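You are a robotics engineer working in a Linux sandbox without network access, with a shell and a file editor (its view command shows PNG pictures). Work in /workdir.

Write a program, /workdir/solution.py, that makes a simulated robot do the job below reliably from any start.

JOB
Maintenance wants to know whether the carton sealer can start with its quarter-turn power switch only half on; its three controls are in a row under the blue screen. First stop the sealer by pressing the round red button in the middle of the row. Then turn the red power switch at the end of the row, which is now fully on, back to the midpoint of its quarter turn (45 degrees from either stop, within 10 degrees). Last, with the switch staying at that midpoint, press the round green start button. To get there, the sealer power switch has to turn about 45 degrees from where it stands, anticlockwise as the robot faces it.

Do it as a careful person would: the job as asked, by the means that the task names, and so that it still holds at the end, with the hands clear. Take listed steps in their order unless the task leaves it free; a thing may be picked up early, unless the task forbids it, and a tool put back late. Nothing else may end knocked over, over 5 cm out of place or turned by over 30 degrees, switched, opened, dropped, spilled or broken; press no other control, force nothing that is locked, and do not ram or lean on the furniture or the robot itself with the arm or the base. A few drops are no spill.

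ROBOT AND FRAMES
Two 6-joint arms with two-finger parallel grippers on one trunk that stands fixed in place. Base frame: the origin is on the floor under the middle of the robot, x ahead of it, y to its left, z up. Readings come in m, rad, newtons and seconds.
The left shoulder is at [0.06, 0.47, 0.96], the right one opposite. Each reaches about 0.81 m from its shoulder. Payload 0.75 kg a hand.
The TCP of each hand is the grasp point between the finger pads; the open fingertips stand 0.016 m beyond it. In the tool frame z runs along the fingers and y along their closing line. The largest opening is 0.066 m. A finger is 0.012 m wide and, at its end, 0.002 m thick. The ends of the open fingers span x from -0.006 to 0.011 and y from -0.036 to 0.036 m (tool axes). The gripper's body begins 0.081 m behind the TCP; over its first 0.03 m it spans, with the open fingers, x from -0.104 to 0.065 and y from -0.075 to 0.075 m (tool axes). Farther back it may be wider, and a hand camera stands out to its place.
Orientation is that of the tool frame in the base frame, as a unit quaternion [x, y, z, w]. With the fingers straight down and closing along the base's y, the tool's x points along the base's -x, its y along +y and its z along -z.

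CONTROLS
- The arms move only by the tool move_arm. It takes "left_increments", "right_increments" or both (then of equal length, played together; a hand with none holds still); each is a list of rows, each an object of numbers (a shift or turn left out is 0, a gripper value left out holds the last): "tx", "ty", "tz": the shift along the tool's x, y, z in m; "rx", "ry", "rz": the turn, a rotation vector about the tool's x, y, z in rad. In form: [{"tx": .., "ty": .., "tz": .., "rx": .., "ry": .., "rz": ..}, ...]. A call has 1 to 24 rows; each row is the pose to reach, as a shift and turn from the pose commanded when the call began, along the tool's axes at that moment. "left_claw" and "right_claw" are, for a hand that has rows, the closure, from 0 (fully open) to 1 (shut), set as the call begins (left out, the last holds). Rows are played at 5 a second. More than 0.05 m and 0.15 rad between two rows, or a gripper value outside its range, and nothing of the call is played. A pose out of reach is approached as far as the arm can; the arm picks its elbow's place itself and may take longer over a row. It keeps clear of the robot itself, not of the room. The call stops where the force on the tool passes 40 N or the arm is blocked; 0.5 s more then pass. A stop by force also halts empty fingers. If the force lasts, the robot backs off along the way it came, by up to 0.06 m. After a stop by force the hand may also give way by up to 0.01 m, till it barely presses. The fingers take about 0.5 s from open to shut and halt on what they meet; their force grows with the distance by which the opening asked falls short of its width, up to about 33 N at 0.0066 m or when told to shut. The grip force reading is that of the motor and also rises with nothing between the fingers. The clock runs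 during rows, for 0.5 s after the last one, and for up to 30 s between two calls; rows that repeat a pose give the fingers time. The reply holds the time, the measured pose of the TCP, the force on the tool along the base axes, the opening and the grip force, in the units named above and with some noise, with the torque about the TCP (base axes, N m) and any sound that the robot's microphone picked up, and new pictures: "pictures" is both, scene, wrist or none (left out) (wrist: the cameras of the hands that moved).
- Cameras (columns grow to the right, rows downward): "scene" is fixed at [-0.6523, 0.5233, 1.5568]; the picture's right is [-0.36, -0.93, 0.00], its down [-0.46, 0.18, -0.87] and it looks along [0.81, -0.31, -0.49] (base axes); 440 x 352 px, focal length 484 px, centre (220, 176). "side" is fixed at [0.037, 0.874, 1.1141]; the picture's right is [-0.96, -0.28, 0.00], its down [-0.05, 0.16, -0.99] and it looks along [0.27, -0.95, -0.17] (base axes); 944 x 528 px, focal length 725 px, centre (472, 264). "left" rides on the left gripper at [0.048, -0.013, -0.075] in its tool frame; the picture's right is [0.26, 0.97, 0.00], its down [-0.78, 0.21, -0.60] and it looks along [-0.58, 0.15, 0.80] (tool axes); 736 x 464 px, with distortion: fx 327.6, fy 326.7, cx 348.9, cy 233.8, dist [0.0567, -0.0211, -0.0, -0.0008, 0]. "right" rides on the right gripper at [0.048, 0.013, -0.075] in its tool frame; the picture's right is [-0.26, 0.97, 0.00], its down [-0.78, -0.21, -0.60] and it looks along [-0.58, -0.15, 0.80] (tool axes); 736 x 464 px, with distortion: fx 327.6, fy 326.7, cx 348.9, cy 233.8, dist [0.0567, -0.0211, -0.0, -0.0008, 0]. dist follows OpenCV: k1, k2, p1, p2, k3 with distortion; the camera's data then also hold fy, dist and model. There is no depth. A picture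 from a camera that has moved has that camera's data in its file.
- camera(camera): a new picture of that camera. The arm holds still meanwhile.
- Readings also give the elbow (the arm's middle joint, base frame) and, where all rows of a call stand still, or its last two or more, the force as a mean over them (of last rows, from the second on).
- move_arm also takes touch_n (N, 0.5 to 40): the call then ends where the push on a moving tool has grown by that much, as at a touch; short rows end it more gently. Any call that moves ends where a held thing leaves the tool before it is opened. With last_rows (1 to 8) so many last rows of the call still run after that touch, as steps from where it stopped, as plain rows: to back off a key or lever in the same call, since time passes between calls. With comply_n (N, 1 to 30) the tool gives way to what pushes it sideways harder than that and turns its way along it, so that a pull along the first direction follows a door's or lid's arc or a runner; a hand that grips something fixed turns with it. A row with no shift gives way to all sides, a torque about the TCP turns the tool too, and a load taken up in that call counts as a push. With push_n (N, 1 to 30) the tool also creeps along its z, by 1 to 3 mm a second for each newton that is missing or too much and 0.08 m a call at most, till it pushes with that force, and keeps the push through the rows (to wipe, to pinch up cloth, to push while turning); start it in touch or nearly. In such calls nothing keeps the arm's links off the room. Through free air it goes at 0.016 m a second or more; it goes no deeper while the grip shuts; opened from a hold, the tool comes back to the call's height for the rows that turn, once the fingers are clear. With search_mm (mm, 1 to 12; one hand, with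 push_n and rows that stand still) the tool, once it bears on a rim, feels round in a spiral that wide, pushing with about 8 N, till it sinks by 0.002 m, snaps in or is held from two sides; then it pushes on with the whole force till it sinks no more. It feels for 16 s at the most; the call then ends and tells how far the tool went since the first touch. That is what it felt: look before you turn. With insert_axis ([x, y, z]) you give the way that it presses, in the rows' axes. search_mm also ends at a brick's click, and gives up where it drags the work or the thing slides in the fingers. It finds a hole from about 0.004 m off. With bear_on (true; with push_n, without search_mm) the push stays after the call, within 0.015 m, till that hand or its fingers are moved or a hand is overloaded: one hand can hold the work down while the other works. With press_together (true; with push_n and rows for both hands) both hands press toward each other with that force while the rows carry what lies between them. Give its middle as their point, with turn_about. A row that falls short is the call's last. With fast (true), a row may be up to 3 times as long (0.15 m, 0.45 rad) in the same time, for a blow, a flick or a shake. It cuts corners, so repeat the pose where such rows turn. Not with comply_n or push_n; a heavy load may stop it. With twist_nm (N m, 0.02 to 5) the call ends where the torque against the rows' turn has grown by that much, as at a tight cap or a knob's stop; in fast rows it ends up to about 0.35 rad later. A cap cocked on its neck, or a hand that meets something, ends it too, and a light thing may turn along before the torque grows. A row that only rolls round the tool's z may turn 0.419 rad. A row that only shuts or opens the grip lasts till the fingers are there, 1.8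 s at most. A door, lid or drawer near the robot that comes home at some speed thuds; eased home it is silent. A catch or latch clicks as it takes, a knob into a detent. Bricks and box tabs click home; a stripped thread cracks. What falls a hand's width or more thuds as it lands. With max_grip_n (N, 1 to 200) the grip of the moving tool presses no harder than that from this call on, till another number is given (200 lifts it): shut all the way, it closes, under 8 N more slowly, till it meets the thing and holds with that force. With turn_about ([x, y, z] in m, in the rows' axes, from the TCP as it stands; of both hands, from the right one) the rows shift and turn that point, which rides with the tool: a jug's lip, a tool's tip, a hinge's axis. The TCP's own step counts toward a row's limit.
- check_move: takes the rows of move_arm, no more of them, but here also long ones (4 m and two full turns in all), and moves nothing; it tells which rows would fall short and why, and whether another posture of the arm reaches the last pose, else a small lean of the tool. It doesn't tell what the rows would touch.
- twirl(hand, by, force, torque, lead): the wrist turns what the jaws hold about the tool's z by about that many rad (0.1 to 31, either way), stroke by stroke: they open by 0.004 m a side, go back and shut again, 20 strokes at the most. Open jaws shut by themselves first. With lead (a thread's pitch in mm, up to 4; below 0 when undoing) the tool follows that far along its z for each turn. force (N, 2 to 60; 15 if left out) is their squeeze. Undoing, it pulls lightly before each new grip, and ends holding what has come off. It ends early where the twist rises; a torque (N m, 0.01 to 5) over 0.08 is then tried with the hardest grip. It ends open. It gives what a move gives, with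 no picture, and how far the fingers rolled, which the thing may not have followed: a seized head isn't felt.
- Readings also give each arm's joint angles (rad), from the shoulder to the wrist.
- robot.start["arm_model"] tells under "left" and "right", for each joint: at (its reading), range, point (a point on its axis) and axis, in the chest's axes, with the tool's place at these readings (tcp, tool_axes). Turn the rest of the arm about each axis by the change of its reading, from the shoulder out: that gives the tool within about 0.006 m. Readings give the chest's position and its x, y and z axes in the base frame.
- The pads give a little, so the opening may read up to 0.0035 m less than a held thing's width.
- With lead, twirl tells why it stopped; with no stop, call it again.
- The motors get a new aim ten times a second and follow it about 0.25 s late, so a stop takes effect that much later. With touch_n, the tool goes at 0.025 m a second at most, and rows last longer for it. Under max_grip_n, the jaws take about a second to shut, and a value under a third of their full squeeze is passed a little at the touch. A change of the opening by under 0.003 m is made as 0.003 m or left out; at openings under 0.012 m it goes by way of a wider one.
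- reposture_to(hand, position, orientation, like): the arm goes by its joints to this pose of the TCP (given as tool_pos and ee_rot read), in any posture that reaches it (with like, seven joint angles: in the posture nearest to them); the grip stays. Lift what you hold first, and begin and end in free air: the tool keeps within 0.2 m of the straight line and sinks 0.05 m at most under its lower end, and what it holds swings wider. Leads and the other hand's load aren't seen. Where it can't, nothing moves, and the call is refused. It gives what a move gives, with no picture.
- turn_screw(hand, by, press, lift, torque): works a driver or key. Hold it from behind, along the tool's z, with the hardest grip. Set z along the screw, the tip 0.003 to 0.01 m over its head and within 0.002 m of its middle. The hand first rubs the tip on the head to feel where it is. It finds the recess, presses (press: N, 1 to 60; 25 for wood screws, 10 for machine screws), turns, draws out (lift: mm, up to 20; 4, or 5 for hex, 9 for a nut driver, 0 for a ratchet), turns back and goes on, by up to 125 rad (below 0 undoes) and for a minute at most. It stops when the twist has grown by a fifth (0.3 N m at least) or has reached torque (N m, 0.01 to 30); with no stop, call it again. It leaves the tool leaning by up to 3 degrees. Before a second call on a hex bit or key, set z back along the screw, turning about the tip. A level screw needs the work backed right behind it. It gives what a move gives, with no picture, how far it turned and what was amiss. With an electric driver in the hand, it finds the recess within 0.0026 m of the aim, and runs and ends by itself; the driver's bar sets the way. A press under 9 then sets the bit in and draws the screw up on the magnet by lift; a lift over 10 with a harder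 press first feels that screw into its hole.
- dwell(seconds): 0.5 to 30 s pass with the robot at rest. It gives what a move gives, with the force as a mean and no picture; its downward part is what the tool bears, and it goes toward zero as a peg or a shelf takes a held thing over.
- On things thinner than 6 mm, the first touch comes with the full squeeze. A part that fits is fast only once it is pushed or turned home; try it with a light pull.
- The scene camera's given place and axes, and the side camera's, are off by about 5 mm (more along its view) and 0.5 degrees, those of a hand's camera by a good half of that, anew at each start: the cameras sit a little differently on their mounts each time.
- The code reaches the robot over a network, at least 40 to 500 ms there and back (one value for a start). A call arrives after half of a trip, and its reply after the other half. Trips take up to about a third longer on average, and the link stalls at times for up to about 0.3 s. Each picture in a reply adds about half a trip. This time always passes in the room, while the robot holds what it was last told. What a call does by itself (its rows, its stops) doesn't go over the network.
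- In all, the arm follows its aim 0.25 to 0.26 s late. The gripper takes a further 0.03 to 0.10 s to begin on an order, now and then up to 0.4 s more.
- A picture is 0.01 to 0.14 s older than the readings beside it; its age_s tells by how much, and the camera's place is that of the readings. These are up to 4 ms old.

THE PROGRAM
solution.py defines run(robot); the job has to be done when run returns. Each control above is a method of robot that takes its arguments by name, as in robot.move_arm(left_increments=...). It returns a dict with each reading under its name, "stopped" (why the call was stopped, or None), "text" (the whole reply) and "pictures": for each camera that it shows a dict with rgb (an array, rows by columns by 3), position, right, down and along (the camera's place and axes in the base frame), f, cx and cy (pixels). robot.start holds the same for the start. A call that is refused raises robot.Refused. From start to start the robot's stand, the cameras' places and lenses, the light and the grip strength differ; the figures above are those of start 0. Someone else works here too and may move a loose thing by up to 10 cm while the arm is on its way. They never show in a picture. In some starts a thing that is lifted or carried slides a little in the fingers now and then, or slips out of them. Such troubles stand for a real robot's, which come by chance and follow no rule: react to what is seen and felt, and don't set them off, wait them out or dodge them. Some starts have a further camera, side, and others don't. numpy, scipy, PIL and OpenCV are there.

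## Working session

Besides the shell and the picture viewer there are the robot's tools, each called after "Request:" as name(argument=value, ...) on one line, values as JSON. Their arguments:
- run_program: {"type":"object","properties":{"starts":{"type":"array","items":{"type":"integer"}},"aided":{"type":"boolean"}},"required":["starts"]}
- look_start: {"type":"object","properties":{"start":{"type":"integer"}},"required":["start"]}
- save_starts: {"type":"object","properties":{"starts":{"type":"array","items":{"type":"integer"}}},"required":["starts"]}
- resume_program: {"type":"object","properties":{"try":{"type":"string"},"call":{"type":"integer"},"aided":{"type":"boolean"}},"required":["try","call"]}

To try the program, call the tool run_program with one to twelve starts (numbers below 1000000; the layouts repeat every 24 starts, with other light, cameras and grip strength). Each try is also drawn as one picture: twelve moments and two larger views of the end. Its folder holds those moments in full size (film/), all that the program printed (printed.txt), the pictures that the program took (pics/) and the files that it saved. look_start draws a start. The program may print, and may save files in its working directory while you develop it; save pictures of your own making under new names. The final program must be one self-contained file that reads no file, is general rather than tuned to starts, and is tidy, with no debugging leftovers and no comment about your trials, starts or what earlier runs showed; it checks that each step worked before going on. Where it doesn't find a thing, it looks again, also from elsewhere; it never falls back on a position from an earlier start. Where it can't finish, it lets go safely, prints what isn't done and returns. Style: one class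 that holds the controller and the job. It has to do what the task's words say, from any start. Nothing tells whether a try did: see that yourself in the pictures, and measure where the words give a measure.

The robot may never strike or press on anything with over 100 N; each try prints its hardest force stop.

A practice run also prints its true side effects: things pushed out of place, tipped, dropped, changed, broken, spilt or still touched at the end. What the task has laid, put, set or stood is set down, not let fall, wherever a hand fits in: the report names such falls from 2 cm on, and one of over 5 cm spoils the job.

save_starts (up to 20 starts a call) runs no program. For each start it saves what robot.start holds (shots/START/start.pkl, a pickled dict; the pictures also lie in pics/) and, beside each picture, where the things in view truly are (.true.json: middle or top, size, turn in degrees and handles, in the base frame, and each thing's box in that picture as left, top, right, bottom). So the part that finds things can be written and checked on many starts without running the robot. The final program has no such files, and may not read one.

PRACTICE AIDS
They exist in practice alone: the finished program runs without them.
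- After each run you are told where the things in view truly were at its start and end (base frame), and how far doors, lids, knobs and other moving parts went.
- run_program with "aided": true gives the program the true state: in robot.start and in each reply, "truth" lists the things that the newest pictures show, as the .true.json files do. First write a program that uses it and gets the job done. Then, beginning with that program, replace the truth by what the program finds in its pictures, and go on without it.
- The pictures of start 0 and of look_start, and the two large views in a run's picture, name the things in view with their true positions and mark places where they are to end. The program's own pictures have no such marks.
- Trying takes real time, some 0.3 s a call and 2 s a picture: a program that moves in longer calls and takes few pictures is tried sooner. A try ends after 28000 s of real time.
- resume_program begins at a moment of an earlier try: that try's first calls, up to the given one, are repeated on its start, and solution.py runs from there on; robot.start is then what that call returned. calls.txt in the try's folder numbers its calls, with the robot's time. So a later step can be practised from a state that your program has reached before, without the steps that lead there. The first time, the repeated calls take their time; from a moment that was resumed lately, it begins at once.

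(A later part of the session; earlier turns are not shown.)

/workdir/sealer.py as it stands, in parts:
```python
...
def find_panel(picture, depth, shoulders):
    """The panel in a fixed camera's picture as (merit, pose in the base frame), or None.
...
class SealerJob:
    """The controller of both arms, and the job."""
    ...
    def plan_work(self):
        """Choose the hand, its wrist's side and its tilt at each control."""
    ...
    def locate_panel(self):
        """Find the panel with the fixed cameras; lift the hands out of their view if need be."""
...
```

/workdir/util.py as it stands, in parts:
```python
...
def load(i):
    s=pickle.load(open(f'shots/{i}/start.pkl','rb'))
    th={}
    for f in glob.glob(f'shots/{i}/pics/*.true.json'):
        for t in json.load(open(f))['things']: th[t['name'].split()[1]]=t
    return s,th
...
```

Request:
run_program(starts=[339643,993988,158256,414082,682634,50711,76034,861248,561993,98782,383532,611177])

```text
start 339643: the program ran to its end; ended at 115 s after 97 calls; force stops 0; side effects: none; picture: runs/030_start339643/film.png
truly, at the start (base frame, m): sealer stop button middle [0.409, 0.065, 0.885], slid to -0.0 (shut 0.0, open 0.004); sealer power switch middle [0.405, -0.042, 0.885], turned to 90.0 degrees (shut 0.0, open 90.0); sealer start button middle [0.409, 0.168, 0.885], slid to -0.0 (shut 0.0, open 0.004)
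truly, at the end (base frame, m): sealer stop button middle [0.409, 0.065, 0.885], slid to -0.0 (shut 0.0, open 0.004); sealer power switch middle [0.405, -0.042, 0.885], turned to 45.2 degrees (shut 0.0, open 90.0); sealer start button middle [0.409, 0.168, 0.885], slid to -0.0 (shut 0.0, open 0.004)
truly, parts that move: sealer stop button slides from 0 (shut) to 4 (open) mm: -0 at the start, -0 to 4 on the way, -0 at the end; sealer power switch turns from 0 (shut) to 90 (open) degrees: 90 at the start, 45.2 to 90 on the way, 45.2 at the end; sealer start button slides from 0 (shut) to 4 (open) mm: -0 at the start, -0 to 4 on the way, -0 at the end
The stop button clicked.
The switch stands 44.7 degrees back from fully on.
The start button clicked.
The switch stands 44.9 degrees back from fully on.
Done: sealer stopped, power switch half on, START pressed.

start 993988: the program ran to its end; ended at 132 s after 93 calls; force stops 0; side effects: none; picture: runs/030_start993988/film.png
truly, at the start (base frame, m): sealer stop button middle [0.309, 0.315, 0.885], slid to -0.0 (shut 0.0, open 0.004); sealer power switch middle [0.305, 0.208, 0.885], turned to 90.0 degrees (shut 0.0, open 90.0); sealer start button middle [0.309, 0.418, 0.885], slid to -0.0 (shut 0.0, open 0.004)
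truly, at the end (base frame, m): sealer stop button middle [0.309, 0.315, 0.885], slid to -0.0 (shut 0.0, open 0.004); sealer power switch middle [0.305, 0.208, 0.885], turned to 46.3 degrees (shut 0.0, open 90.0); sealer start button middle [0.309, 0.418, 0.885], slid to -0.0 (shut 0.0, open 0.004)
truly, parts that move: sealer stop button slides from 0 (shut) to 4 (open) mm: -0 at the start, -0 to 4 on the way, -0 at the end; sealer power switch turns from 0 (shut) to 90 (open) degrees: 90 at the start, 46.3 to 90 on the way, 46.3 at the end; sealer start button slides from 0 (shut) to 4 (open) mm: -0 at the start, -0 to 4 on the way, -0 at the end
The stop button clicked.
The switch stands 43.6 degrees back from fully on.
The start button clicked.
The switch stands 43.7 degrees back from fully on.
Done: sealer stopped, power switch half on, START pressed.

start 158256: the program ran to its end; ended at 108 s after 93 calls; force stops 0; side effects: none; picture: runs/030_start158256/film.png
truly, at the start (base frame, m): sealer stop button middle [0.359, 0.265, 0.885], slid to -0.0 (shut 0.0, open 0.004); sealer power switch middle [0.355, 0.158, 0.885], turned to 90.0 degrees (shut 0.0, open 90.0); sealer start button middle [0.359, 0.368, 0.885], slid to -0.0 (shut 0.0, open 0.004)
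truly, at the end (base frame, m): sealer stop button middle [0.359, 0.265, 0.885], slid to -0.0 (shut 0.0, open 0.004); sealer power switch middle [0.355, 0.158, 0.885], turned to 43.3 degrees (shut 0.0, open 90.0); sealer start button middle [0.359, 0.368, 0.885], slid to -0.0 (shut 0.0, open 0.004)
truly, parts that move: sealer stop button slides from 0 (shut) to 4 (open) mm: -0 at the start, -0 to 4 on the way, -0 at the end; sealer power switch turns from 0 (shut) to 90 (open) degrees: 90 at the start, 43.3 to 90 on the way, 43.3 at the end; sealer start button slides from 0 (shut) to 4 (open) mm: -0 at the start, -0 to 4 on the way, -0 at the end
The stop button clicked.
The switch stands 46.4 degrees back from fully on.
The start button clicked.
The switch stands 47.0 degrees back from fully on.
Done: sealer stopped, power switch half on, START pressed.

start 414082: the program ran to its end; ended at 123 s after 95 calls; force stops 0; side effects: none; picture: runs/030_start414082/film.png
truly, at the start (base frame, m): sealer stop button middle [0.309, 0.315, 0.885], slid to -0.0 (shut 0.0, open 0.004); sealer power switch middle [0.305, 0.208, 0.885], turned to 90.0 degrees (shut 0.0, open 90.0); sealer start button middle [0.309, 0.418, 0.885], slid to -0.0 (shut 0.0, open 0.004)
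truly, at the end (base frame, m): sealer stop button middle [0.309, 0.315, 0.885], slid to -0.0 (shut 0.0, open 0.004); sealer power switch middle [0.305, 0.208, 0.885], turned to 45.1 degrees (shut 0.0, open 90.0); sealer start button middle [0.309, 0.418, 0.885], slid to -0.0 (shut 0.0, open 0.004)
truly, parts that move: sealer stop button slides from 0 (shut) to 4 (open) mm: -0 at the start, -0 to 4 on the way, -0 at the end; sealer power switch turns from 0 (shut) to 90 (open) degrees: 90 at the start, 45.1 to 90 on the way, 45.1 at the end; sealer start button slides from 0 (shut) to 4 (open) mm: -0 at the start, -0 to 4 on the way, -0 at the end
The stop button clicked.
The switch stands 45.0 degrees back from fully on.
The start button clicked.
The switch stands 45.1 degrees back from fully on.
Done: sealer stopped, power switch half on, START pressed.

start 682634: the program ran to its end; ended at 113 s after 89 calls; force stops 0; side effects: none; picture: runs/030_start682634/film.png
truly, at the start (base frame, m): sealer stop button middle [0.477, -0.031, 0.885], slid to -0.0 (shut 0.0, open 0.004); sealer power switch middle [0.398, -0.104, 0.885], turned to 90.0 degrees (shut 0.0, open 90.0); sealer start button middle [0.549, 0.042, 0.885], slid to -0.0 (shut 0.0, open 0.004)
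truly, at the end (base frame, m): sealer stop button middle [0.477, -0.031, 0.885], slid to -0.0 (shut 0.0, open 0.004); sealer power switch middle [0.398, -0.104, 0.885], turned to 44.9 degrees (shut 0.0, open 90.0); sealer start button middle [0.549, 0.042, 0.885], slid to -0.0 (shut 0.0, open 0.004)
truly, parts that move: sealer stop button slides from 0 (shut) to 4 (open) mm: -0 at the start, -0 to 4 on the way, -0 at the end; sealer power switch turns from 0 (shut) to 90 (open) degrees: 90 at the start, 44.8 to 90 on the way, 44.9 at the end; sealer start button slides from 0 (shut) to 4 (open) mm: -0 at the start, -0 to 4 on the way, -0 at the end
The stop button clicked.
The switch stands 45.1 degrees back from fully on.
The start button clicked.
The switch stands 45.0 degrees back from fully on.
Done: sealer stopped, power switch half on, START pressed.

start 50711: the program ran to its end; ended at 111 s after 91 calls; force stops 0; side effects: none; picture: runs/030_start50711/film.png
truly, at the start (base frame, m): sealer stop button middle [0.477, -0.031, 0.885], slid to -0.0 (shut 0.0, open 0.004); sealer power switch middle [0.398, -0.104, 0.885], turned to 90.0 degrees (shut 0.0, open 90.0); sealer start button middle [0.549, 0.042, 0.885], slid to -0.0 (shut 0.0, open 0.004)
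truly, at the end (base frame, m): sealer stop button middle [0.477, -0.031, 0.885], slid to -0.0 (shut 0.0, open 0.004); sealer power switch middle [0.398, -0.104, 0.885], turned to 45.0 degrees (shut 0.0, open 90.0); sealer start button middle [0.549, 0.042, 0.885], slid to -0.0 (shut 0.0, open 0.004)
truly, parts that move: sealer stop button slides from 0 (shut) to 4 (open) mm: -0 at the start, -0 to 4 on the way, -0 at the end; sealer power switch turns from 0 (shut) to 90 (open) degrees: 90 at the start, 45 to 90 on the way, 45 at the end; sealer start button slides from 0 (shut) to 4 (open) mm: -0 at the start, -0 to 4 on the way, -0 at the end
The stop button clicked.
The switch stands 44.9 degrees back from fully on.
The start button clicked.
The switch stands 45.0 degrees back from fully on.
Done: sealer stopped, power switch half on, START pressed.

start 76034: the program ran to its end; ended at 129 s after 89 calls; force stops 0; side effects: none; picture: runs/030_start76034/film.png
truly, at the start (base frame, m): sealer stop button middle [0.477, -0.031, 0.885], slid to -0.0 (shut 0.0, open 0.004); sealer power switch middle [0.398, -0.104, 0.885], turned to 90.0 degrees (shut 0.0, open 90.0); sealer start button middle [0.549, 0.041, 0.885], slid to -0.0 (shut 0.0, open 0.004)
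truly, at the end (base frame, m): sealer stop button middle [0.477, -0.031, 0.885], slid to -0.0 (shut 0.0, open 0.004); sealer power switch middle [0.398, -0.104, 0.885], turned to 45.5 degrees (shut 0.0, open 90.0); sealer start button middle [0.549, 0.041, 0.885], slid to -0.0 (shut 0.0, open 0.004)
truly, parts that move: sealer stop button slides from 0 (shut) to 4 (open) mm: -0 at the start, -0 to 4 on the way, -0 at the end; sealer power switch turns from 0 (shut) to 90 (open) degrees: 90 at the start, 45.5 to 90 on the way, 45.5 at the end; sealer start button slides from 0 (shut) to 4 (open) mm: -0 at the start, -0 to 4 on the way, -0 at the end
The stop button clicked.
The switch stands 44.5 degrees back from fully on.
The start button clicked.
The switch stands 44.4 degrees back from fully on.
Done: sealer stopped, power switch half on, START pressed.

start 861248: the program ran to its end; ended at 126 s after 99 calls; force stops 0; side effects: none; picture: runs/030_start861248/film.png
truly, at the start (base frame, m): sealer stop button middle [0.409, 0.065, 0.885], slid to -0.0 (shut 0.0, open 0.004); sealer power switch middle [0.405, -0.042, 0.885], turned to 90.0 degrees (shut 0.0, open 90.0); sealer start button middle [0.409, 0.168, 0.885], slid to -0.0 (shut 0.0, open 0.004)
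truly, at the end (base frame, m): sealer stop button middle [0.409, 0.065, 0.885], slid to -0.0 (shut 0.0, open 0.004); sealer power switch middle [0.405, -0.042, 0.885], turned to 45.0 degrees (shut 0.0, open 90.0); sealer start button middle [0.409, 0.168, 0.885], slid to -0.0 (shut 0.0, open 0.004)
truly, parts that move: sealer stop button slides from 0 (shut) to 4 (open) mm: -0 at the start, -0 to 4 on the way, -0 at the end; sealer power switch turns from 0 (shut) to 90 (open) degrees: 90 at the start, 45 to 90 on the way, 45 at the end; sealer start button slides from 0 (shut) to 4 (open) mm: -0 at the start, -0 to 4 on the way, -0 at the end
The stop button clicked.
The switch stands 45.0 degrees back from fully on.
The start button clicked.
The switch stands 45.0 degrees back from fully on.
Done: sealer stopped, power switch half on, START pressed.

start 561993: the program ran to its end; ended at 122 s after 96 calls; force stops 0; side effects: none; picture: runs/030_start561993/film.png
truly, at the start (base frame, m): sealer stop button middle [0.359, 0.265, 0.885], slid to -0.0 (shut 0.0, open 0.004); sealer power switch middle [0.355, 0.158, 0.885], turned to 90.0 degrees (shut 0.0, open 90.0); sealer start button middle [0.359, 0.368, 0.885], slid to -0.0 (shut 0.0, open 0.004)
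truly, at the end (base frame, m): sealer stop button middle [0.359, 0.265, 0.885], slid to -0.0 (shut 0.0, open 0.004); sealer power switch middle [0.355, 0.158, 0.885], turned to 45.4 degrees (shut 0.0, open 90.0); sealer start button middle [0.359, 0.368, 0.885], slid to -0.0 (shut 0.0, open 0.004)
truly, parts that move: sealer stop button slides from 0 (shut) to 4 (open) mm: -0 at the start, -0 to 4 on the way, -0 at the end; sealer power switch turns from 0 (shut) to 90 (open) degrees: 90 at the start, 45.4 to 90 on the way, 45.4 at the end; sealer start button slides from 0 (shut) to 4 (open) mm: -0 at the start, -0 to 4 on the way, -0 at the end
The stop button clicked.
The switch stands 44.6 degrees back from fully on.
The start button clicked.
The switch stands 44.6 degrees back from fully on.
Done: sealer stopped, power switch half on, START pressed.

start 98782: the program ran to its end; ended at 116 s after 98 calls; force stops 0; side effects: none; picture: runs/030_start98782/film.png
truly, at the start (base frame, m): sealer stop button middle [0.409, 0.065, 0.885], slid to -0.0 (shut 0.0, open 0.004); sealer power switch middle [0.405, -0.042, 0.885], turned to 90.0 degrees (shut 0.0, open 90.0); sealer start button middle [0.409, 0.168, 0.885], slid to -0.0 (shut 0.0, open 0.004)
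truly, at the end (base frame, m): sealer stop button middle [0.409, 0.065, 0.885], slid to -0.0 (shut 0.0, open 0.004); sealer power switch middle [0.405, -0.042, 0.885], turned to 45.1 degrees (shut 0.0, open 90.0); sealer start button middle [0.409, 0.168, 0.885], slid to -0.0 (shut 0.0, open 0.004)
truly, parts that move: sealer stop button slides from 0 (shut) to 4 (open) mm: -0 at the start, -0 to 4 on the way, -0 at the end; sealer power switch turns from 0 (shut) to 90 (open) degrees: 90 at the start, 45.1 to 90 on the way, 45.1 at the end; sealer start button slides from 0 (shut) to 4 (open) mm: -0 at the start, -0 to 4 on the way, -0 at the end
The stop button clicked.
The switch stands 44.9 degrees back from fully on.
The start button clicked.
The switch stands 44.8 degrees back from fully on.
Done: sealer stopped, power switch half on, START pressed.

start 383532: the program ran to its end; ended at 115 s after 92 calls; force stops 0; side effects: none; picture: runs/030_start383532/film.png
truly, at the start (base frame, m): sealer stop button middle [0.359, 0.265, 0.885], slid to -0.0 (shut 0.0, open 0.004); sealer power switch middle [0.355, 0.158, 0.885], turned to 90.0 degrees (shut 0.0, open 90.0); sealer start button middle [0.359, 0.368, 0.885], slid to -0.0 (shut 0.0, open 0.004)
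truly, at the end (base frame, m): sealer stop button middle [0.359, 0.265, 0.885], slid to -0.0 (shut 0.0, open 0.004); sealer power switch middle [0.355, 0.158, 0.885], turned to 45.5 degrees (shut 0.0, open 90.0); sealer start button middle [0.359, 0.368, 0.885], slid to -0.0 (shut 0.0, open 0.004)
truly, parts that move: sealer stop button slides from 0 (shut) to 4 (open) mm: -0 at the start, -0 to 4 on the way, -0 at the end; sealer power switch turns from 0 (shut) to 90 (open) degrees: 90 at the start, 45.5 to 90 on the way, 45.5 at the end; sealer start button slides from 0 (shut) to 4 (open) mm: -0 at the start, -0 to 4 on the way, -0 at the end
The stop button clicked.
The switch stands 44.7 degrees back from fully on.
The start button clicked.
The switch stands 44.9 degrees back from fully on.
Done: sealer stopped, power switch half on, START pressed.

start 611177: the program ran to its end; ended at 110 s after 92 calls; force stops 0; side effects: none; picture: runs/030_start611177/film.png
truly, at the start (base frame, m): sealer stop button middle [0.309, 0.315, 0.885], slid to -0.0 (shut 0.0, open 0.004); sealer power switch middle [0.305, 0.208, 0.885], turned to 90.0 degrees (shut 0.0, open 90.0); sealer start button middle [0.309, 0.418, 0.885], slid to -0.0 (shut 0.0, open 0.004)
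truly, at the end (base frame, m): sealer stop button middle [0.309, 0.315, 0.885], slid to -0.0 (shut 0.0, open 0.004); sealer power switch middle [0.305, 0.208, 0.885], turned to 45.5 degrees (shut 0.0, open 90.0); sealer start button middle [0.309, 0.418, 0.885], slid to -0.0 (shut 0.0, open 0.004)
truly, parts that move: sealer stop button slides from 0 (shut) to 4 (open) mm: -0 at the start, -0 to 4 on the way, -0 at the end; sealer power switch turns from 0 (shut) to 90 (open) degrees: 90 at the start, 45.5 to 90 on the way, 45.5 at the end; sealer start button slides from 0 (shut) to 4 (open) mm: -0 at the start, -0 to 4 on the way, -0 at the end
The stop button clicked.
The switch stands 44.5 degrees back from fully on.
The start button clicked.
The switch stands 44.8 degrees back from fully on.
Done: sealer stopped, power switch half on, START pressed.
```

Request:
run_program(starts=[60896,953973,532164,225207,39397,90202,454790,438565,73328,252433,95199,577894])

```text
start 60896: the program ran to its end; ended at 118 s after 99 calls; force stops 0; side effects: none; picture: runs/031_start60896/film.png
truly, at the start (base frame, m): sealer stop button middle [0.409, 0.065, 0.885], slid to -0.0 (shut 0.0, open 0.004); sealer power switch middle [0.405, -0.042, 0.885], turned to 90.0 degrees (shut 0.0, open 90.0); sealer start button middle [0.409, 0.168, 0.885], slid to -0.0 (shut 0.0, open 0.004)
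truly, at the end (base frame, m): sealer stop button middle [0.409, 0.065, 0.885], slid to -0.0 (shut 0.0, open 0.004); sealer power switch middle [0.405, -0.042, 0.885], turned to 45.1 degrees (shut 0.0, open 90.0); sealer start button middle [0.409, 0.168, 0.885], slid to -0.0 (shut 0.0, open 0.004)
truly, parts that move: sealer stop button slides from 0 (shut) to 4 (open) mm: -0 at the start, -0 to 4 on the way, -0 at the end; sealer power switch turns from 0 (shut) to 90 (open) degrees: 90 at the start, 45.1 to 90 on the way, 45.1 at the end; sealer start button slides from 0 (shut) to 4 (open) mm: -0 at the start, -0 to 4 on the way, -0 at the end
The stop button clicked.
The switch stands 44.9 degrees back from fully on.
The start button clicked.
The switch stands 45.1 degrees back from fully on.
Done: sealer stopped, power switch half on, START pressed.

start 953973: the program ran to its end; ended at 110 s after 92 calls; force stops 0; side effects: none; picture: runs/031_start953973/film.png
truly, at the start (base frame, m): sealer stop button middle [0.477, -0.031, 0.885], slid to -0.0 (shut 0.0, open 0.004); sealer power switch middle [0.398, -0.104, 0.885], turned to 90.0 degrees (shut 0.0, open 90.0); sealer start button middle [0.549, 0.042, 0.885], slid to -0.0 (shut 0.0, open 0.004)
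truly, at the end (base frame, m): sealer stop button middle [0.477, -0.031, 0.885], slid to -0.0 (shut 0.0, open 0.004); sealer power switch middle [0.398, -0.104, 0.885], turned to 45.2 degrees (shut 0.0, open 90.0); sealer start button middle [0.549, 0.042, 0.885], slid to -0.0 (shut 0.0, open 0.004)
truly, parts that move: sealer stop button slides from 0 (shut) to 4 (open) mm: -0 at the start, -0 to 4 on the way, -0 at the end; sealer power switch turns from 0 (shut) to 90 (open) degrees: 90 at the start, 45.2 to 90 on the way, 45.2 at the end; sealer start button slides from 0 (shut) to 4 (open) mm: -0 at the start, -0 to 4 on the way, -0 at the end
The stop button clicked.
The switch stands 44.6 degrees back from fully on.
The start button clicked.
The switch stands 44.7 degrees back from fully on.
Done: sealer stopped, power switch half on, START pressed.

start 532164: the program ran to its end; ended at 152 s after 95 calls; force stops 0; side effects: none; picture: runs/031_start532164/film.png
truly, at the start (base frame, m): sealer stop button middle [0.359, 0.265, 0.885], slid to -0.0 (shut 0.0, open 0.004); sealer power switch middle [0.355, 0.158, 0.885], turned to 90.0 degrees (shut 0.0, open 90.0); sealer start button middle [0.359, 0.368, 0.885], slid to -0.0 (shut 0.0, open 0.004)
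truly, at the end (base frame, m): sealer stop button middle [0.359, 0.265, 0.885], slid to -0.0 (shut 0.0, open 0.004); sealer power switch middle [0.355, 0.158, 0.885], turned to 45.2 degrees (shut 0.0, open 90.0); sealer start button middle [0.359, 0.368, 0.885], slid to -0.0 (shut 0.0, open 0.004)
truly, parts that move: sealer stop button slides from 0 (shut) to 4 (open) mm: -0 at the start, -0 to 4 on the way, -0 at the end; sealer power switch turns from 0 (shut) to 90 (open) degrees: 90 at the start, 45.2 to 90 on the way, 45.2 at the end; sealer start button slides from 0 (shut) to 4 (open) mm: -0 at the start, -0 to 4 on the way, -0 at the end
The stop button clicked.
The switch stands 44.8 degrees back from fully on.
The start button clicked.
The switch stands 44.8 degrees back from fully on.
Done: sealer stopped, power switch half on, START pressed.

start 225207: the program ran to its end; ended at 113 s after 96 calls; force stops 0; side effects: none; picture: runs/031_start225207/film.png
truly, at the start (base frame, m): sealer stop button middle [0.309, 0.315, 0.885], slid to -0.0 (shut 0.0, open 0.004); sealer power switch middle [0.305, 0.208, 0.885], turned to 90.0 degrees (shut 0.0, open 90.0); sealer start button middle [0.309, 0.418, 0.885], slid to -0.0 (shut 0.0, open 0.004)
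truly, at the end (base frame, m): sealer stop button middle [0.309, 0.315, 0.885], slid to -0.0 (shut 0.0, open 0.004); sealer power switch middle [0.305, 0.208, 0.885], turned to 45.2 degrees (shut 0.0, open 90.0); sealer start button middle [0.309, 0.418, 0.885], slid to -0.0 (shut 0.0, open 0.004)
truly, parts that move: sealer stop button slides from 0 (shut) to 4 (open) mm: -0 at the start, -0 to 4 on the way, -0 at the end; sealer power switch turns from 0 (shut) to 90 (open) degrees: 90 at the start, 45.2 to 90 on the way, 45.2 at the end; sealer start button slides from 0 (shut) to 4 (open) mm: -0 at the start, -0 to 4 on the way, -0 at the end
The stop button clicked.
The switch stands 44.9 degrees back from fully on.
The start button clicked.
The switch stands 44.9 degrees back from fully on.
Done: sealer stopped, power switch half on, START pressed.

start 39397: the program ran to its end; ended at 133 s after 91 calls; force stops 0; side effects: none; picture: runs/031_start39397/film.png
truly, at the start (base frame, m): sealer stop button middle [0.309, 0.315, 0.885], slid to -0.0 (shut 0.0, open 0.004); sealer power switch middle [0.305, 0.208, 0.885], turned to 90.0 degrees (shut 0.0, open 90.0); sealer start button middle [0.309, 0.418, 0.885], slid to -0.0 (shut 0.0, open 0.004)
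truly, at the end (base frame, m): sealer stop button middle [0.309, 0.315, 0.885], slid to -0.0 (shut 0.0, open 0.004); sealer power switch middle [0.305, 0.208, 0.885], turned to 45.2 degrees (shut 0.0, open 90.0); sealer start button middle [0.309, 0.418, 0.885], slid to -0.0 (shut 0.0, open 0.004)
truly, parts that move: sealer stop button slides from 0 (shut) to 4 (open) mm: -0 at the start, -0 to 4 on the way, -0 at the end; sealer power switch turns from 0 (shut) to 90 (open) degrees: 90 at the start, 45.2 to 90 on the way, 45.2 at the end; sealer start button slides from 0 (shut) to 4 (open) mm: -0 at the start, -0 to 4 on the way, -0 at the end
The stop button clicked.
The switch stands 44.8 degrees back from fully on.
The start button clicked.
The switch stands 44.8 degrees back from fully on.
Done: sealer stopped, power switch half on, START pressed.

start 90202: the program ran to its end; ended at 127 s after 92 calls; force stops 0; side effects: none; picture: runs/031_start90202/film.png
truly, at the start (base frame, m): sealer stop button middle [0.309, 0.315, 0.885], slid to -0.0 (shut 0.0, open 0.004); sealer power switch middle [0.305, 0.208, 0.885], turned to 90.0 degrees (shut 0.0, open 90.0); sealer start button middle [0.309, 0.418, 0.885], slid to -0.0 (shut 0.0, open 0.004)
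truly, at the end (base frame, m): sealer stop button middle [0.309, 0.315, 0.885], slid to -0.0 (shut 0.0, open 0.004); sealer power switch middle [0.305, 0.208, 0.885], turned to 45.1 degrees (shut 0.0, open 90.0); sealer start button middle [0.309, 0.418, 0.885], slid to -0.0 (shut 0.0, open 0.004)
truly, parts that move: sealer stop button slides from 0 (shut) to 4 (open) mm: -0 at the start, -0 to 4 on the way, -0 at the end; sealer power switch turns from 0 (shut) to 90 (open) degrees: 90 at the start, 45.1 to 90 on the way, 45.1 at the end; sealer start button slides from 0 (shut) to 4 (open) mm: -0 at the start, -0 to 4 on the way, -0 at the end
The stop button clicked.
The switch stands 44.7 degrees back from fully on.
The start button clicked.
The switch stands 45.2 degrees back from fully on.
Done: sealer stopped, power switch half on, START pressed.

start 454790: the program ran to its end; ended at 42 s after 27 calls; force stops 0; side effects: none; picture: runs/031_start454790/film.png
truly, at the start (base frame, m): sealer stop button middle [0.409, 0.065, 0.885], slid to -0.0 (shut 0.0, open 0.004); sealer power switch middle [0.405, -0.042, 0.885], turned to 90.0 degrees (shut 0.0, open 90.0); sealer start button middle [0.409, 0.168, 0.885], slid to -0.0 (shut 0.0, open 0.004)
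truly, at the end (base frame, m): sealer stop button middle [0.409, 0.065, 0.885], slid to -0.0 (shut 0.0, open 0.004); sealer power switch middle [0.405, -0.042, 0.885], turned to 90.0 degrees (shut 0.0, open 90.0); sealer start button middle [0.409, 0.168, 0.885], slid to -0.0 (shut 0.0, open 0.004)
truly, parts that move: sealer stop button slides from 0 (shut) to 4 (open) mm: -0 at the start, -0 to -0 on the way, -0 at the end; sealer power switch turns from 0 (shut) to 90 (open) degrees: 90 at the start, 90 to 90 on the way, 90 at the end; sealer start button slides from 0 (shut) to 4 (open) mm: -0 at the start, -0 to -0 on the way, -0 at the end
Gave up: the hand can't be brought before the stop control by sight. Not done: press STOP; turn the power switch to its midpoint; press START; stand clear with the switch at its midpoint.

start 438565: the program ran to its end; ended at 104 s after 88 calls; force stops 0; side effects: none; picture: runs/031_start438565/film.png
truly, at the start (base frame, m): sealer stop button middle [0.309, 0.315, 0.885], slid to -0.0 (shut 0.0, open 0.004); sealer power switch middle [0.305, 0.208, 0.885], turned to 90.0 degrees (shut 0.0, open 90.0); sealer start button middle [0.309, 0.418, 0.885], slid to -0.0 (shut 0.0, open 0.004)
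truly, at the end (base frame, m): sealer stop button middle [0.309, 0.315, 0.885], slid to -0.0 (shut 0.0, open 0.004); sealer power switch middle [0.305, 0.208, 0.885], turned to 44.1 degrees (shut 0.0, open 90.0); sealer start button middle [0.309, 0.418, 0.885], slid to -0.0 (shut 0.0, open 0.004)
truly, parts that move: sealer stop button slides from 0 (shut) to 4 (open) mm: -0 at the start, -0 to 4 on the way, -0 at the end; sealer power switch turns from 0 (shut) to 90 (open) degrees: 90 at the start, 44.1 to 90 on the way, 44.1 at the end; sealer start button slides from 0 (shut) to 4 (open) mm: -0 at the start, -0 to 4 on the way, -0 at the end
The stop button clicked.
The switch stands 45.7 degrees back from fully on.
The start button clicked.
The switch stands 46.0 degrees back from fully on.
Done: sealer stopped, power switch half on, START pressed.

start 73328: the program ran to its end; ended at 121 s after 99 calls; force stops 0; side effects: none; picture: runs/031_start73328/film.png
truly, at the start (base frame, m): sealer stop button middle [0.409, 0.065, 0.885], slid to -0.0 (shut 0.0, open 0.004); sealer power switch middle [0.405, -0.042, 0.885], turned to 90.0 degrees (shut 0.0, open 90.0); sealer start button middle [0.409, 0.168, 0.885], slid to -0.0 (shut 0.0, open 0.004)
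truly, at the end (base frame, m): sealer stop button middle [0.409, 0.065, 0.885], slid to -0.0 (shut 0.0, open 0.004); sealer power switch middle [0.405, -0.042, 0.885], turned to 45.0 degrees (shut 0.0, open 90.0); sealer start button middle [0.409, 0.168, 0.885], slid to -0.0 (shut 0.0, open 0.004)
truly, parts that move: sealer stop button slides from 0 (shut) to 4 (open) mm: -0 at the start, -0 to 4 on the way, -0 at the end; sealer power switch turns from 0 (shut) to 90 (open) degrees: 90 at the start, 45 to 90 on the way, 45 at the end; sealer start button slides from 0 (shut) to 4 (open) mm: -0 at the start, -0 to 4 on the way, -0 at the end
The stop button clicked.
The switch stands 44.6 degrees back from fully on.
The start button clicked.
The switch stands 45.0 degrees back from fully on.
Done: sealer stopped, power switch half on, START pressed.

start 252433: the program ran to its end; ended at 114 s after 90 calls; force stops 0; side effects: none; picture: runs/031_start252433/film.png
truly, at the start (base frame, m): sealer stop button middle [0.309, 0.315, 0.885], slid to -0.0 (shut 0.0, open 0.004); sealer power switch middle [0.305, 0.208, 0.885], turned to 90.0 degrees (shut 0.0, open 90.0); sealer start button middle [0.309, 0.418, 0.885], slid to -0.0 (shut 0.0, open 0.004)
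truly, at the end (base frame, m): sealer stop button middle [0.309, 0.315, 0.885], slid to -0.0 (shut 0.0, open 0.004); sealer power switch middle [0.305, 0.208, 0.885], turned to 45.7 degrees (shut 0.0, open 90.0); sealer start button middle [0.309, 0.418, 0.885], slid to -0.0 (shut 0.0, open 0.004)
truly, parts that move: sealer stop button slides from 0 (shut) to 4 (open) mm: -0 at the start, -0 to 4 on the way, -0 at the end; sealer power switch turns from 0 (shut) to 90 (open) degrees: 90 at the start, 45.7 to 90 on the way, 45.7 at the end; sealer start button slides from 0 (shut) to 4 (open) mm: -0 at the start, -0 to 4 on the way, -0 at the end
The stop button clicked.
The switch stands 44.1 degrees back from fully on.
The start button clicked.
The switch stands 44.3 degrees back from fully on.
Done: sealer stopped, power switch half on, START pressed.

start 95199: the program ran to its end; ended at 141 s after 90 calls; force stops 0; side effects: none; picture: runs/031_start95199/film.png
truly, at the start (base frame, m): sealer stop button middle [0.309, 0.315, 0.885], slid to -0.0 (shut 0.0, open 0.004); sealer power switch middle [0.305, 0.208, 0.885], turned to 90.0 degrees (shut 0.0, open 90.0); sealer start button middle [0.309, 0.418, 0.885], slid to -0.0 (shut 0.0, open 0.004)
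truly, at the end (base frame, m): sealer stop button middle [0.309, 0.315, 0.885], slid to -0.0 (shut 0.0, open 0.004); sealer power switch middle [0.305, 0.208, 0.885], turned to 45.4 degrees (shut 0.0, open 90.0); sealer start button middle [0.309, 0.418, 0.885], slid to -0.0 (shut 0.0, open 0.004)
truly, parts that move: sealer stop button slides from 0 (shut) to 4 (open) mm: -0 at the start, -0 to 4 on the way, -0 at the end; sealer power switch turns from 0 (shut) to 90 (open) degrees: 90 at the start, 45.4 to 90 on the way, 45.4 at the end; sealer start button slides from 0 (shut) to 4 (open) mm: -0 at the start, -0 to 4 on the way, -0 at the end
The stop button clicked.
The switch stands 44.4 degrees back from fully on.
The start button clicked.
The switch stands 44.8 degrees back from fully on.
Done: sealer stopped, power switch half on, START pressed.

start 577894: the program ran to its end; ended at 117 s after 98 calls; force stops 0; side effects: none; picture: runs/031_start577894/film.png
truly, at the start (base frame, m): sealer stop button middle [0.409, 0.065, 0.885], slid to -0.0 (shut 0.0, open 0.004); sealer power switch middle [0.405, -0.042, 0.885], turned to 90.0 degrees (shut 0.0, open 90.0); sealer start button middle [0.409, 0.168, 0.885], slid to -0.0 (shut 0.0, open 0.004)
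truly, at the end (base frame, m): sealer stop button middle [0.409, 0.065, 0.885], slid to -0.0 (shut 0.0, open 0.004); sealer power switch middle [0.405, -0.042, 0.885], turned to 44.5 degrees (shut 0.0, open 90.0); sealer start button middle [0.409, 0.168, 0.885], slid to -0.0 (shut 0.0, open 0.004)
truly, parts that move: sealer stop button slides from 0 (shut) to 4 (open) mm: -0 at the start, -0 to 4 on the way, -0 at the end; sealer power switch turns from 0 (shut) to 90 (open) degrees: 90 at the start, 44.5 to 90 on the way, 44.5 at the end; sealer start button slides from 0 (shut) to 4 (open) mm: -0 at the start, -0 to 4 on the way, -0 at the end
The stop button clicked.
The switch stands 45.5 degrees back from fully on.
The start button clicked.
The switch stands 45.6 degrees back from fully on.
Done: sealer stopped, power switch half on, START pressed.
```

View /workdir/runs/030_start993988/film.png

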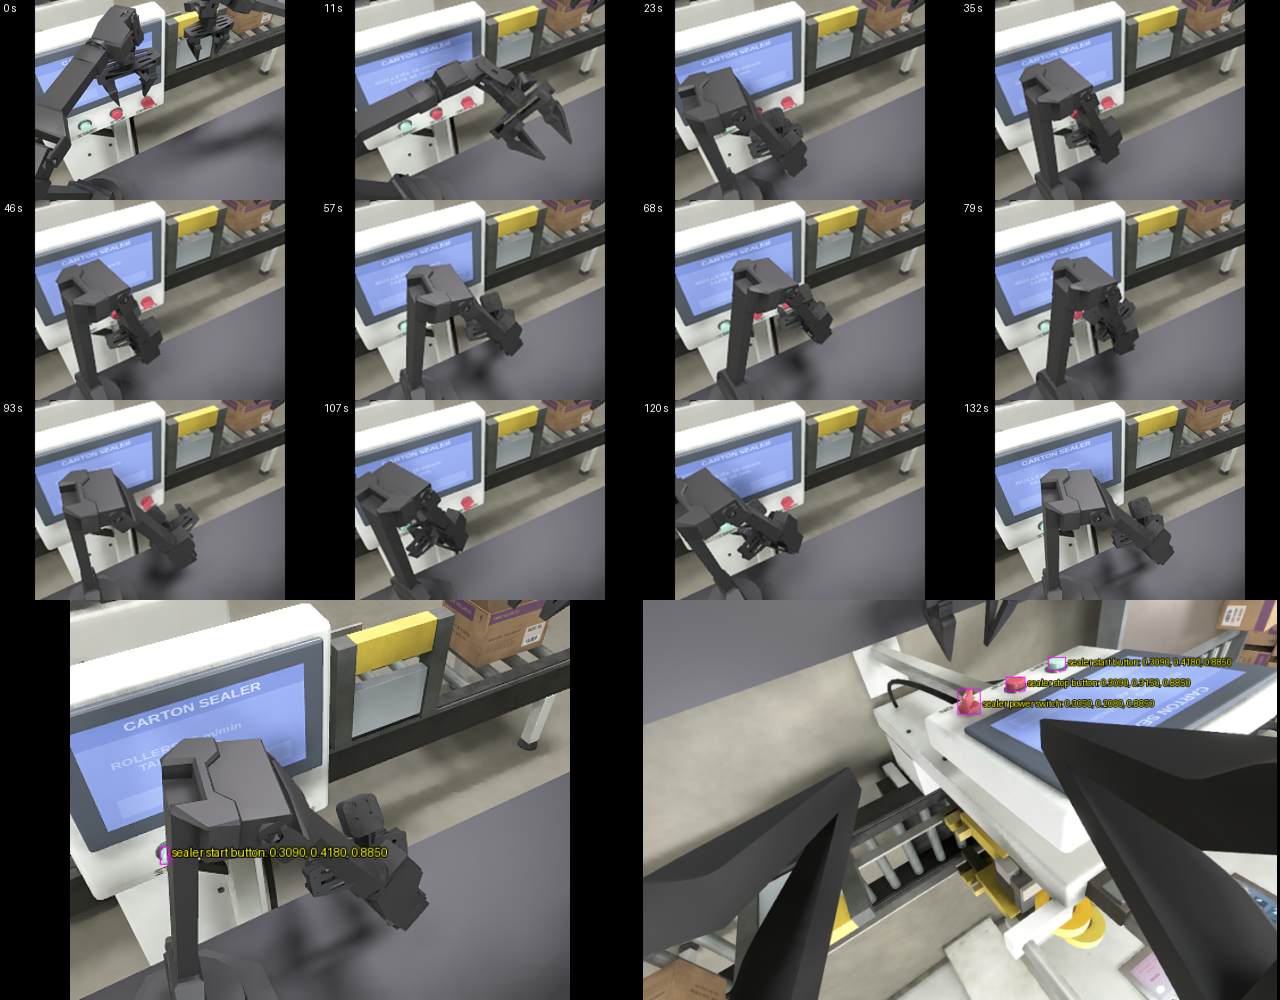

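```bash
cd /workdir && ls runs/031_start454790/pics | tr '\n' ' '; cat runs/031_start454790/calls.txt | tr '\n' ';'; python3 - <<'EOF'
from PIL import Image
import glob
fs=sorted(glob.glob('runs/031_start454790/pics/*.png'))
fs=[f for f in fs if 'scene' in f or 'side' in f]+[f for f in fs if 'left' in f][1::2]
print(fs)
m=Image.new('RGB',(736*2,464*3))
for i,f in enumerate(fs[:6]):
    im=Image.open(f).convert('RGB');im.thumbnail((736,464));m.paste(im,((i%2)*736,(i//2)*464))
m.save('view_454790.png')
EOF
```

```text
000_left.json 000_left.png 000_right.json 000_right.png 000_scene.json 000_scene.png 000_side.json 000_side.png 010_right.json 010_right.png 011_right.json 011_right.png 017_right.json 017_right.png 018_right.json 018_right.png 024_right.json 024_right.png 025_right.json 025_right.png 032_right.json 032_right.png 033_right.json 033_right.png 1 1.2 s check_move;2 4.3 s reposture_to;3 5.8 s reposture_to;4 7.2 s reposture_to;5 8.7 s reposture_to;6 10.1 s reposture_to;7 11.5 s reposture_to;8 11.7 s camera;9 14.3 s camera;10 16.5 s check_move;11 19.1 s reposture_to;12 20.1 s reposture_to;13 21.1 s reposture_to;14 21.4 s camera;15 23.6 s camera;16 25.7 s check_move;17 28.2 s reposture_to;18 29.4 s reposture_to;19 30.4 s reposture_to;20 30.7 s camera;21 32.6 s camera;22 34.7 s check_move;23 37.2 s reposture_to;24 38.4 s reposture_to;25 39.4 s reposture_to;26 39.6 s camera;27 41.5 s camera;['runs/031_start454790/pics/000_scene.png', 'runs/031_start454790/pics/000_side.png']
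```

View /workdir/view_454790.png

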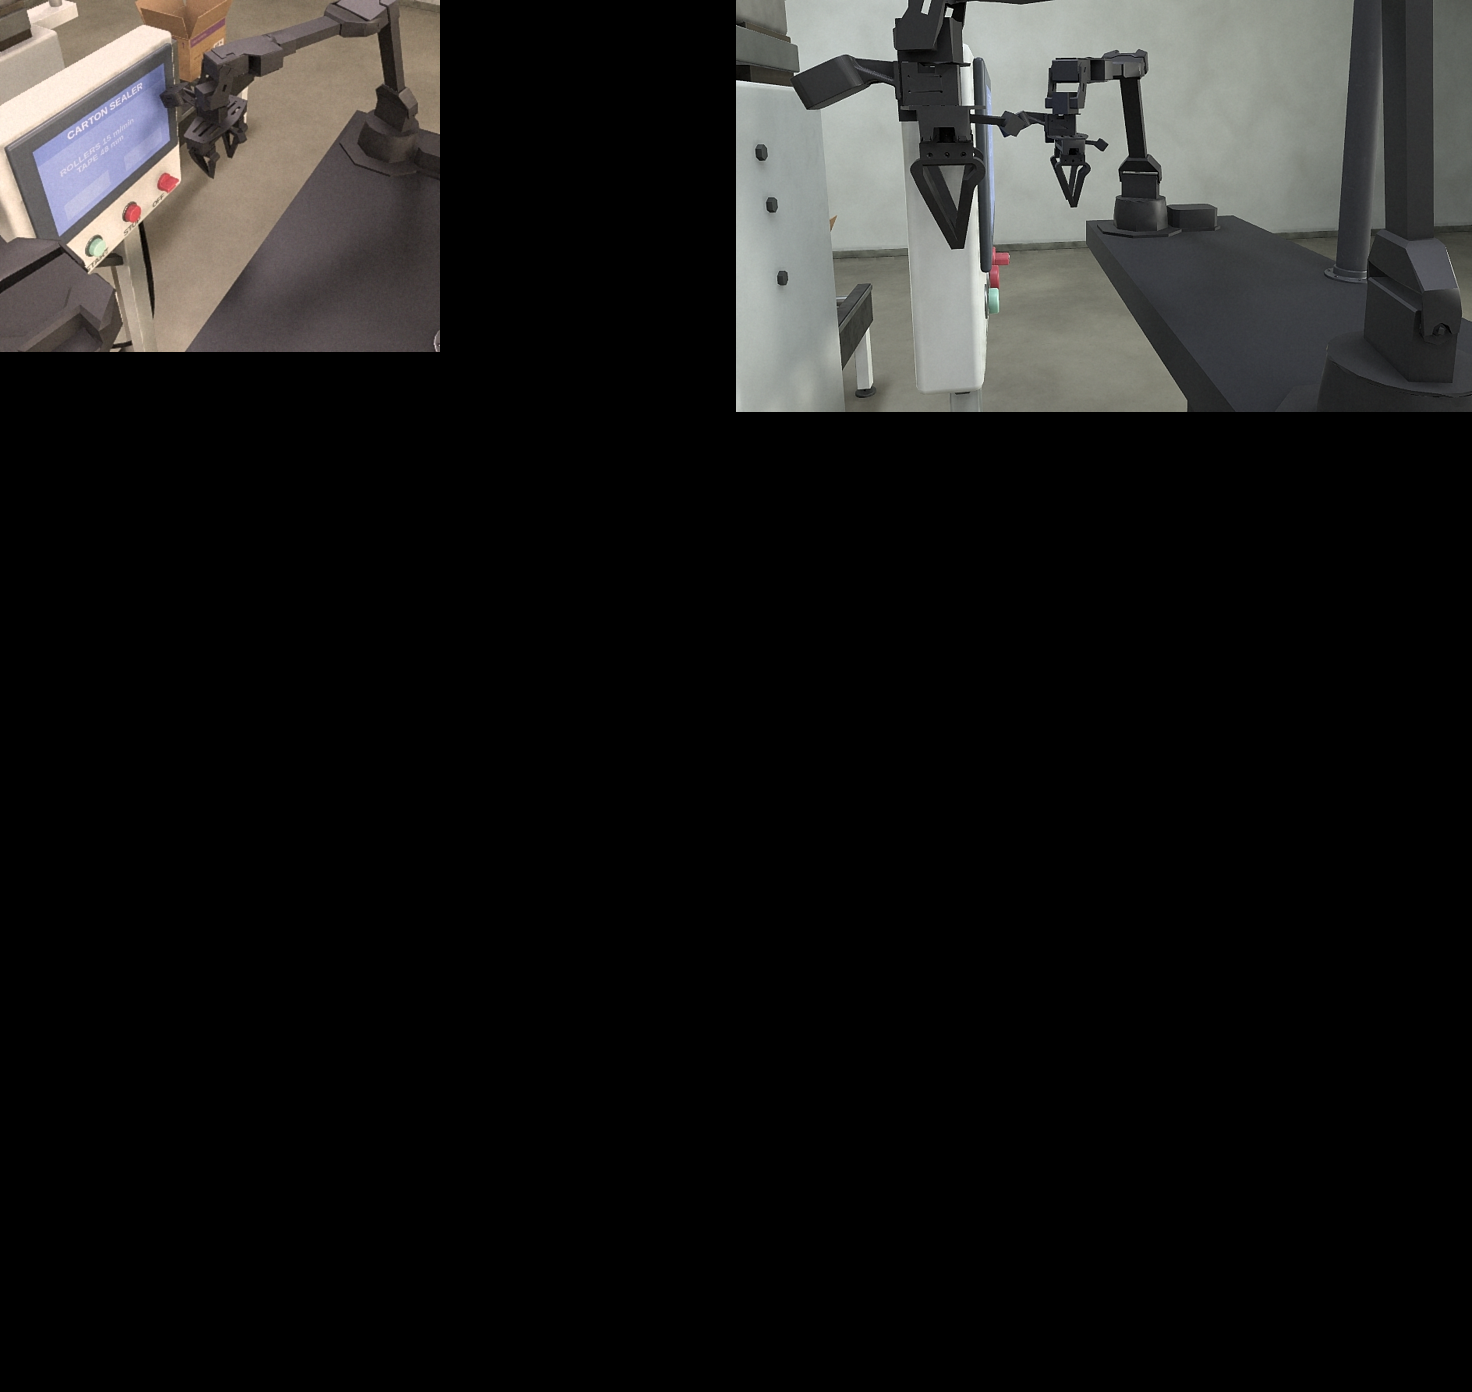

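Request:
save_starts(starts=[454790])

```text
shots/454790: start.pkl, pics/000_scene.true.json, pics/000_right.true.json, pics/000_left.true.json, pics/000_side.true.json
```

```bash
cd /workdir && cat util.py; cat t_find.py; python3 - <<'EOF'
import numpy as np, sealer as S
from util import load
np.set_printoptions(precision=3,suppress=True)
s,th=load(454790)
class Rb:
    class Refused(Exception):pass
rb=Rb();rb.start=s;j=S.SealerJob(rb)
sh=np.array([a['shoulder'] for a in j.arms.values()])
for n in ('scene','side'):
    for d in S.COLOUR_DEPTHS:
        r=S.find_panel(s['pictures'][n],d,sh)
        print(n,d,None if r is None else (round(r[0],2),r[1][:3,3],r[1][:3,2]))
j.locate_panel();print(j.panel);j.plan_work();print(j.hand,j.wrist)
from PIL import Image
import glob
fs=sorted(glob.glob('runs/031_start454790/pics/*right.png'))[1::2]
m=Image.new('RGB',(736*2,464*2))
for i,f in enumerate(fs[:4]):
    im=Image.open(f).convert('RGB');m.paste(im,((i%2)*736,(i//2)*464))
m.save('view_454790b.png')
EOF
```

```text
import pickle,numpy as np,cv2,json,glob,os
np.set_printoptions(precision=4,suppress=True,linewidth=200)
def load(i):
    s=pickle.load(open(f'shots/{i}/start.pkl','rb'))
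    th={}
    for f in glob.glob(f'shots/{i}/pics/*.true.json'):
        for t in json.load(open(f))['things']: th[t['name'].split()[1]]=t
    return s,th
def ray(p,u,v):
    d=p['along']+p['right']*(u-p['cx'])/p['f']+p['down']*(v-p['cy'])/p['f']
    return d/np.linalg.norm(d)
def hit(p,u,v,pt,n):
    d=ray(p,u,v);return p['position']+d*np.dot(np.array(pt)-p['position'],n)/np.dot(d,n)
def frame(th):
    n=np.array(th['power']['axis'],float);n/=np.linalg.norm(n)
    r=np.cross(n,[0,0,1.])
    o=np.array(th['stop']['centre'])+0.01*n
    return o,r,n
STARTS=[i for i in range(200) if os.path.exists(f'shots/{i}')]
from util import load,frame,STARTS
import sealer as S,numpy as np,time,sys
np.set_printoptions(precision=0,suppress=True,linewidth=200)
for i in STARTS:
    if len(sys.argv)>1 and i<int(sys.argv[1]): continue
    s,th=load(i);o,r,n=frame(th);out=f'{i:3d} '
    for c in ('scene','side'):
      if c not in s['pictures']: out+='-- no side';continue
      out+=c+' '
      for d in (1,.55):
        e=S.find_panel(s['pictures'][c],d,np.array([[.06,.47,.96],[.06,-.47,.96]]))
        if e is None: out+=f'NONE'.ljust(30);continue
        m,P=e;out+=f'{m:.1f} {(P[:3,3]-o)*1000} {np.degrees(np.cross(-n,P[:3,2])[2]):.1f}'.ljust(30)
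    print(out)
scene 1.0 (np.float64(3.34), array([0.427, 0.059, 0.878]), array([-1.   ,  0.002,  0.   ]))
scene 0.55 (np.float64(5.58), array([0.422, 0.063, 0.885]), array([-1.   ,  0.002, -0.   ]))
side 1.0 (np.float64(4.13), array([ 0.425, -0.099,  0.84 ]), array([-1.   , -0.028,  0.   ]))
side 0.55 (np.float64(3.99), array([ 0.425, -0.114,  0.836]), array([-1.   , -0.028,  0.   ]))
[[ 0.028  0.    -1.     0.425]
 [-1.     0.    -0.028 -0.099]
 [ 0.     1.     0.     0.84 ]
 [ 0.     0.     0.     1.   ]]
right -1
```

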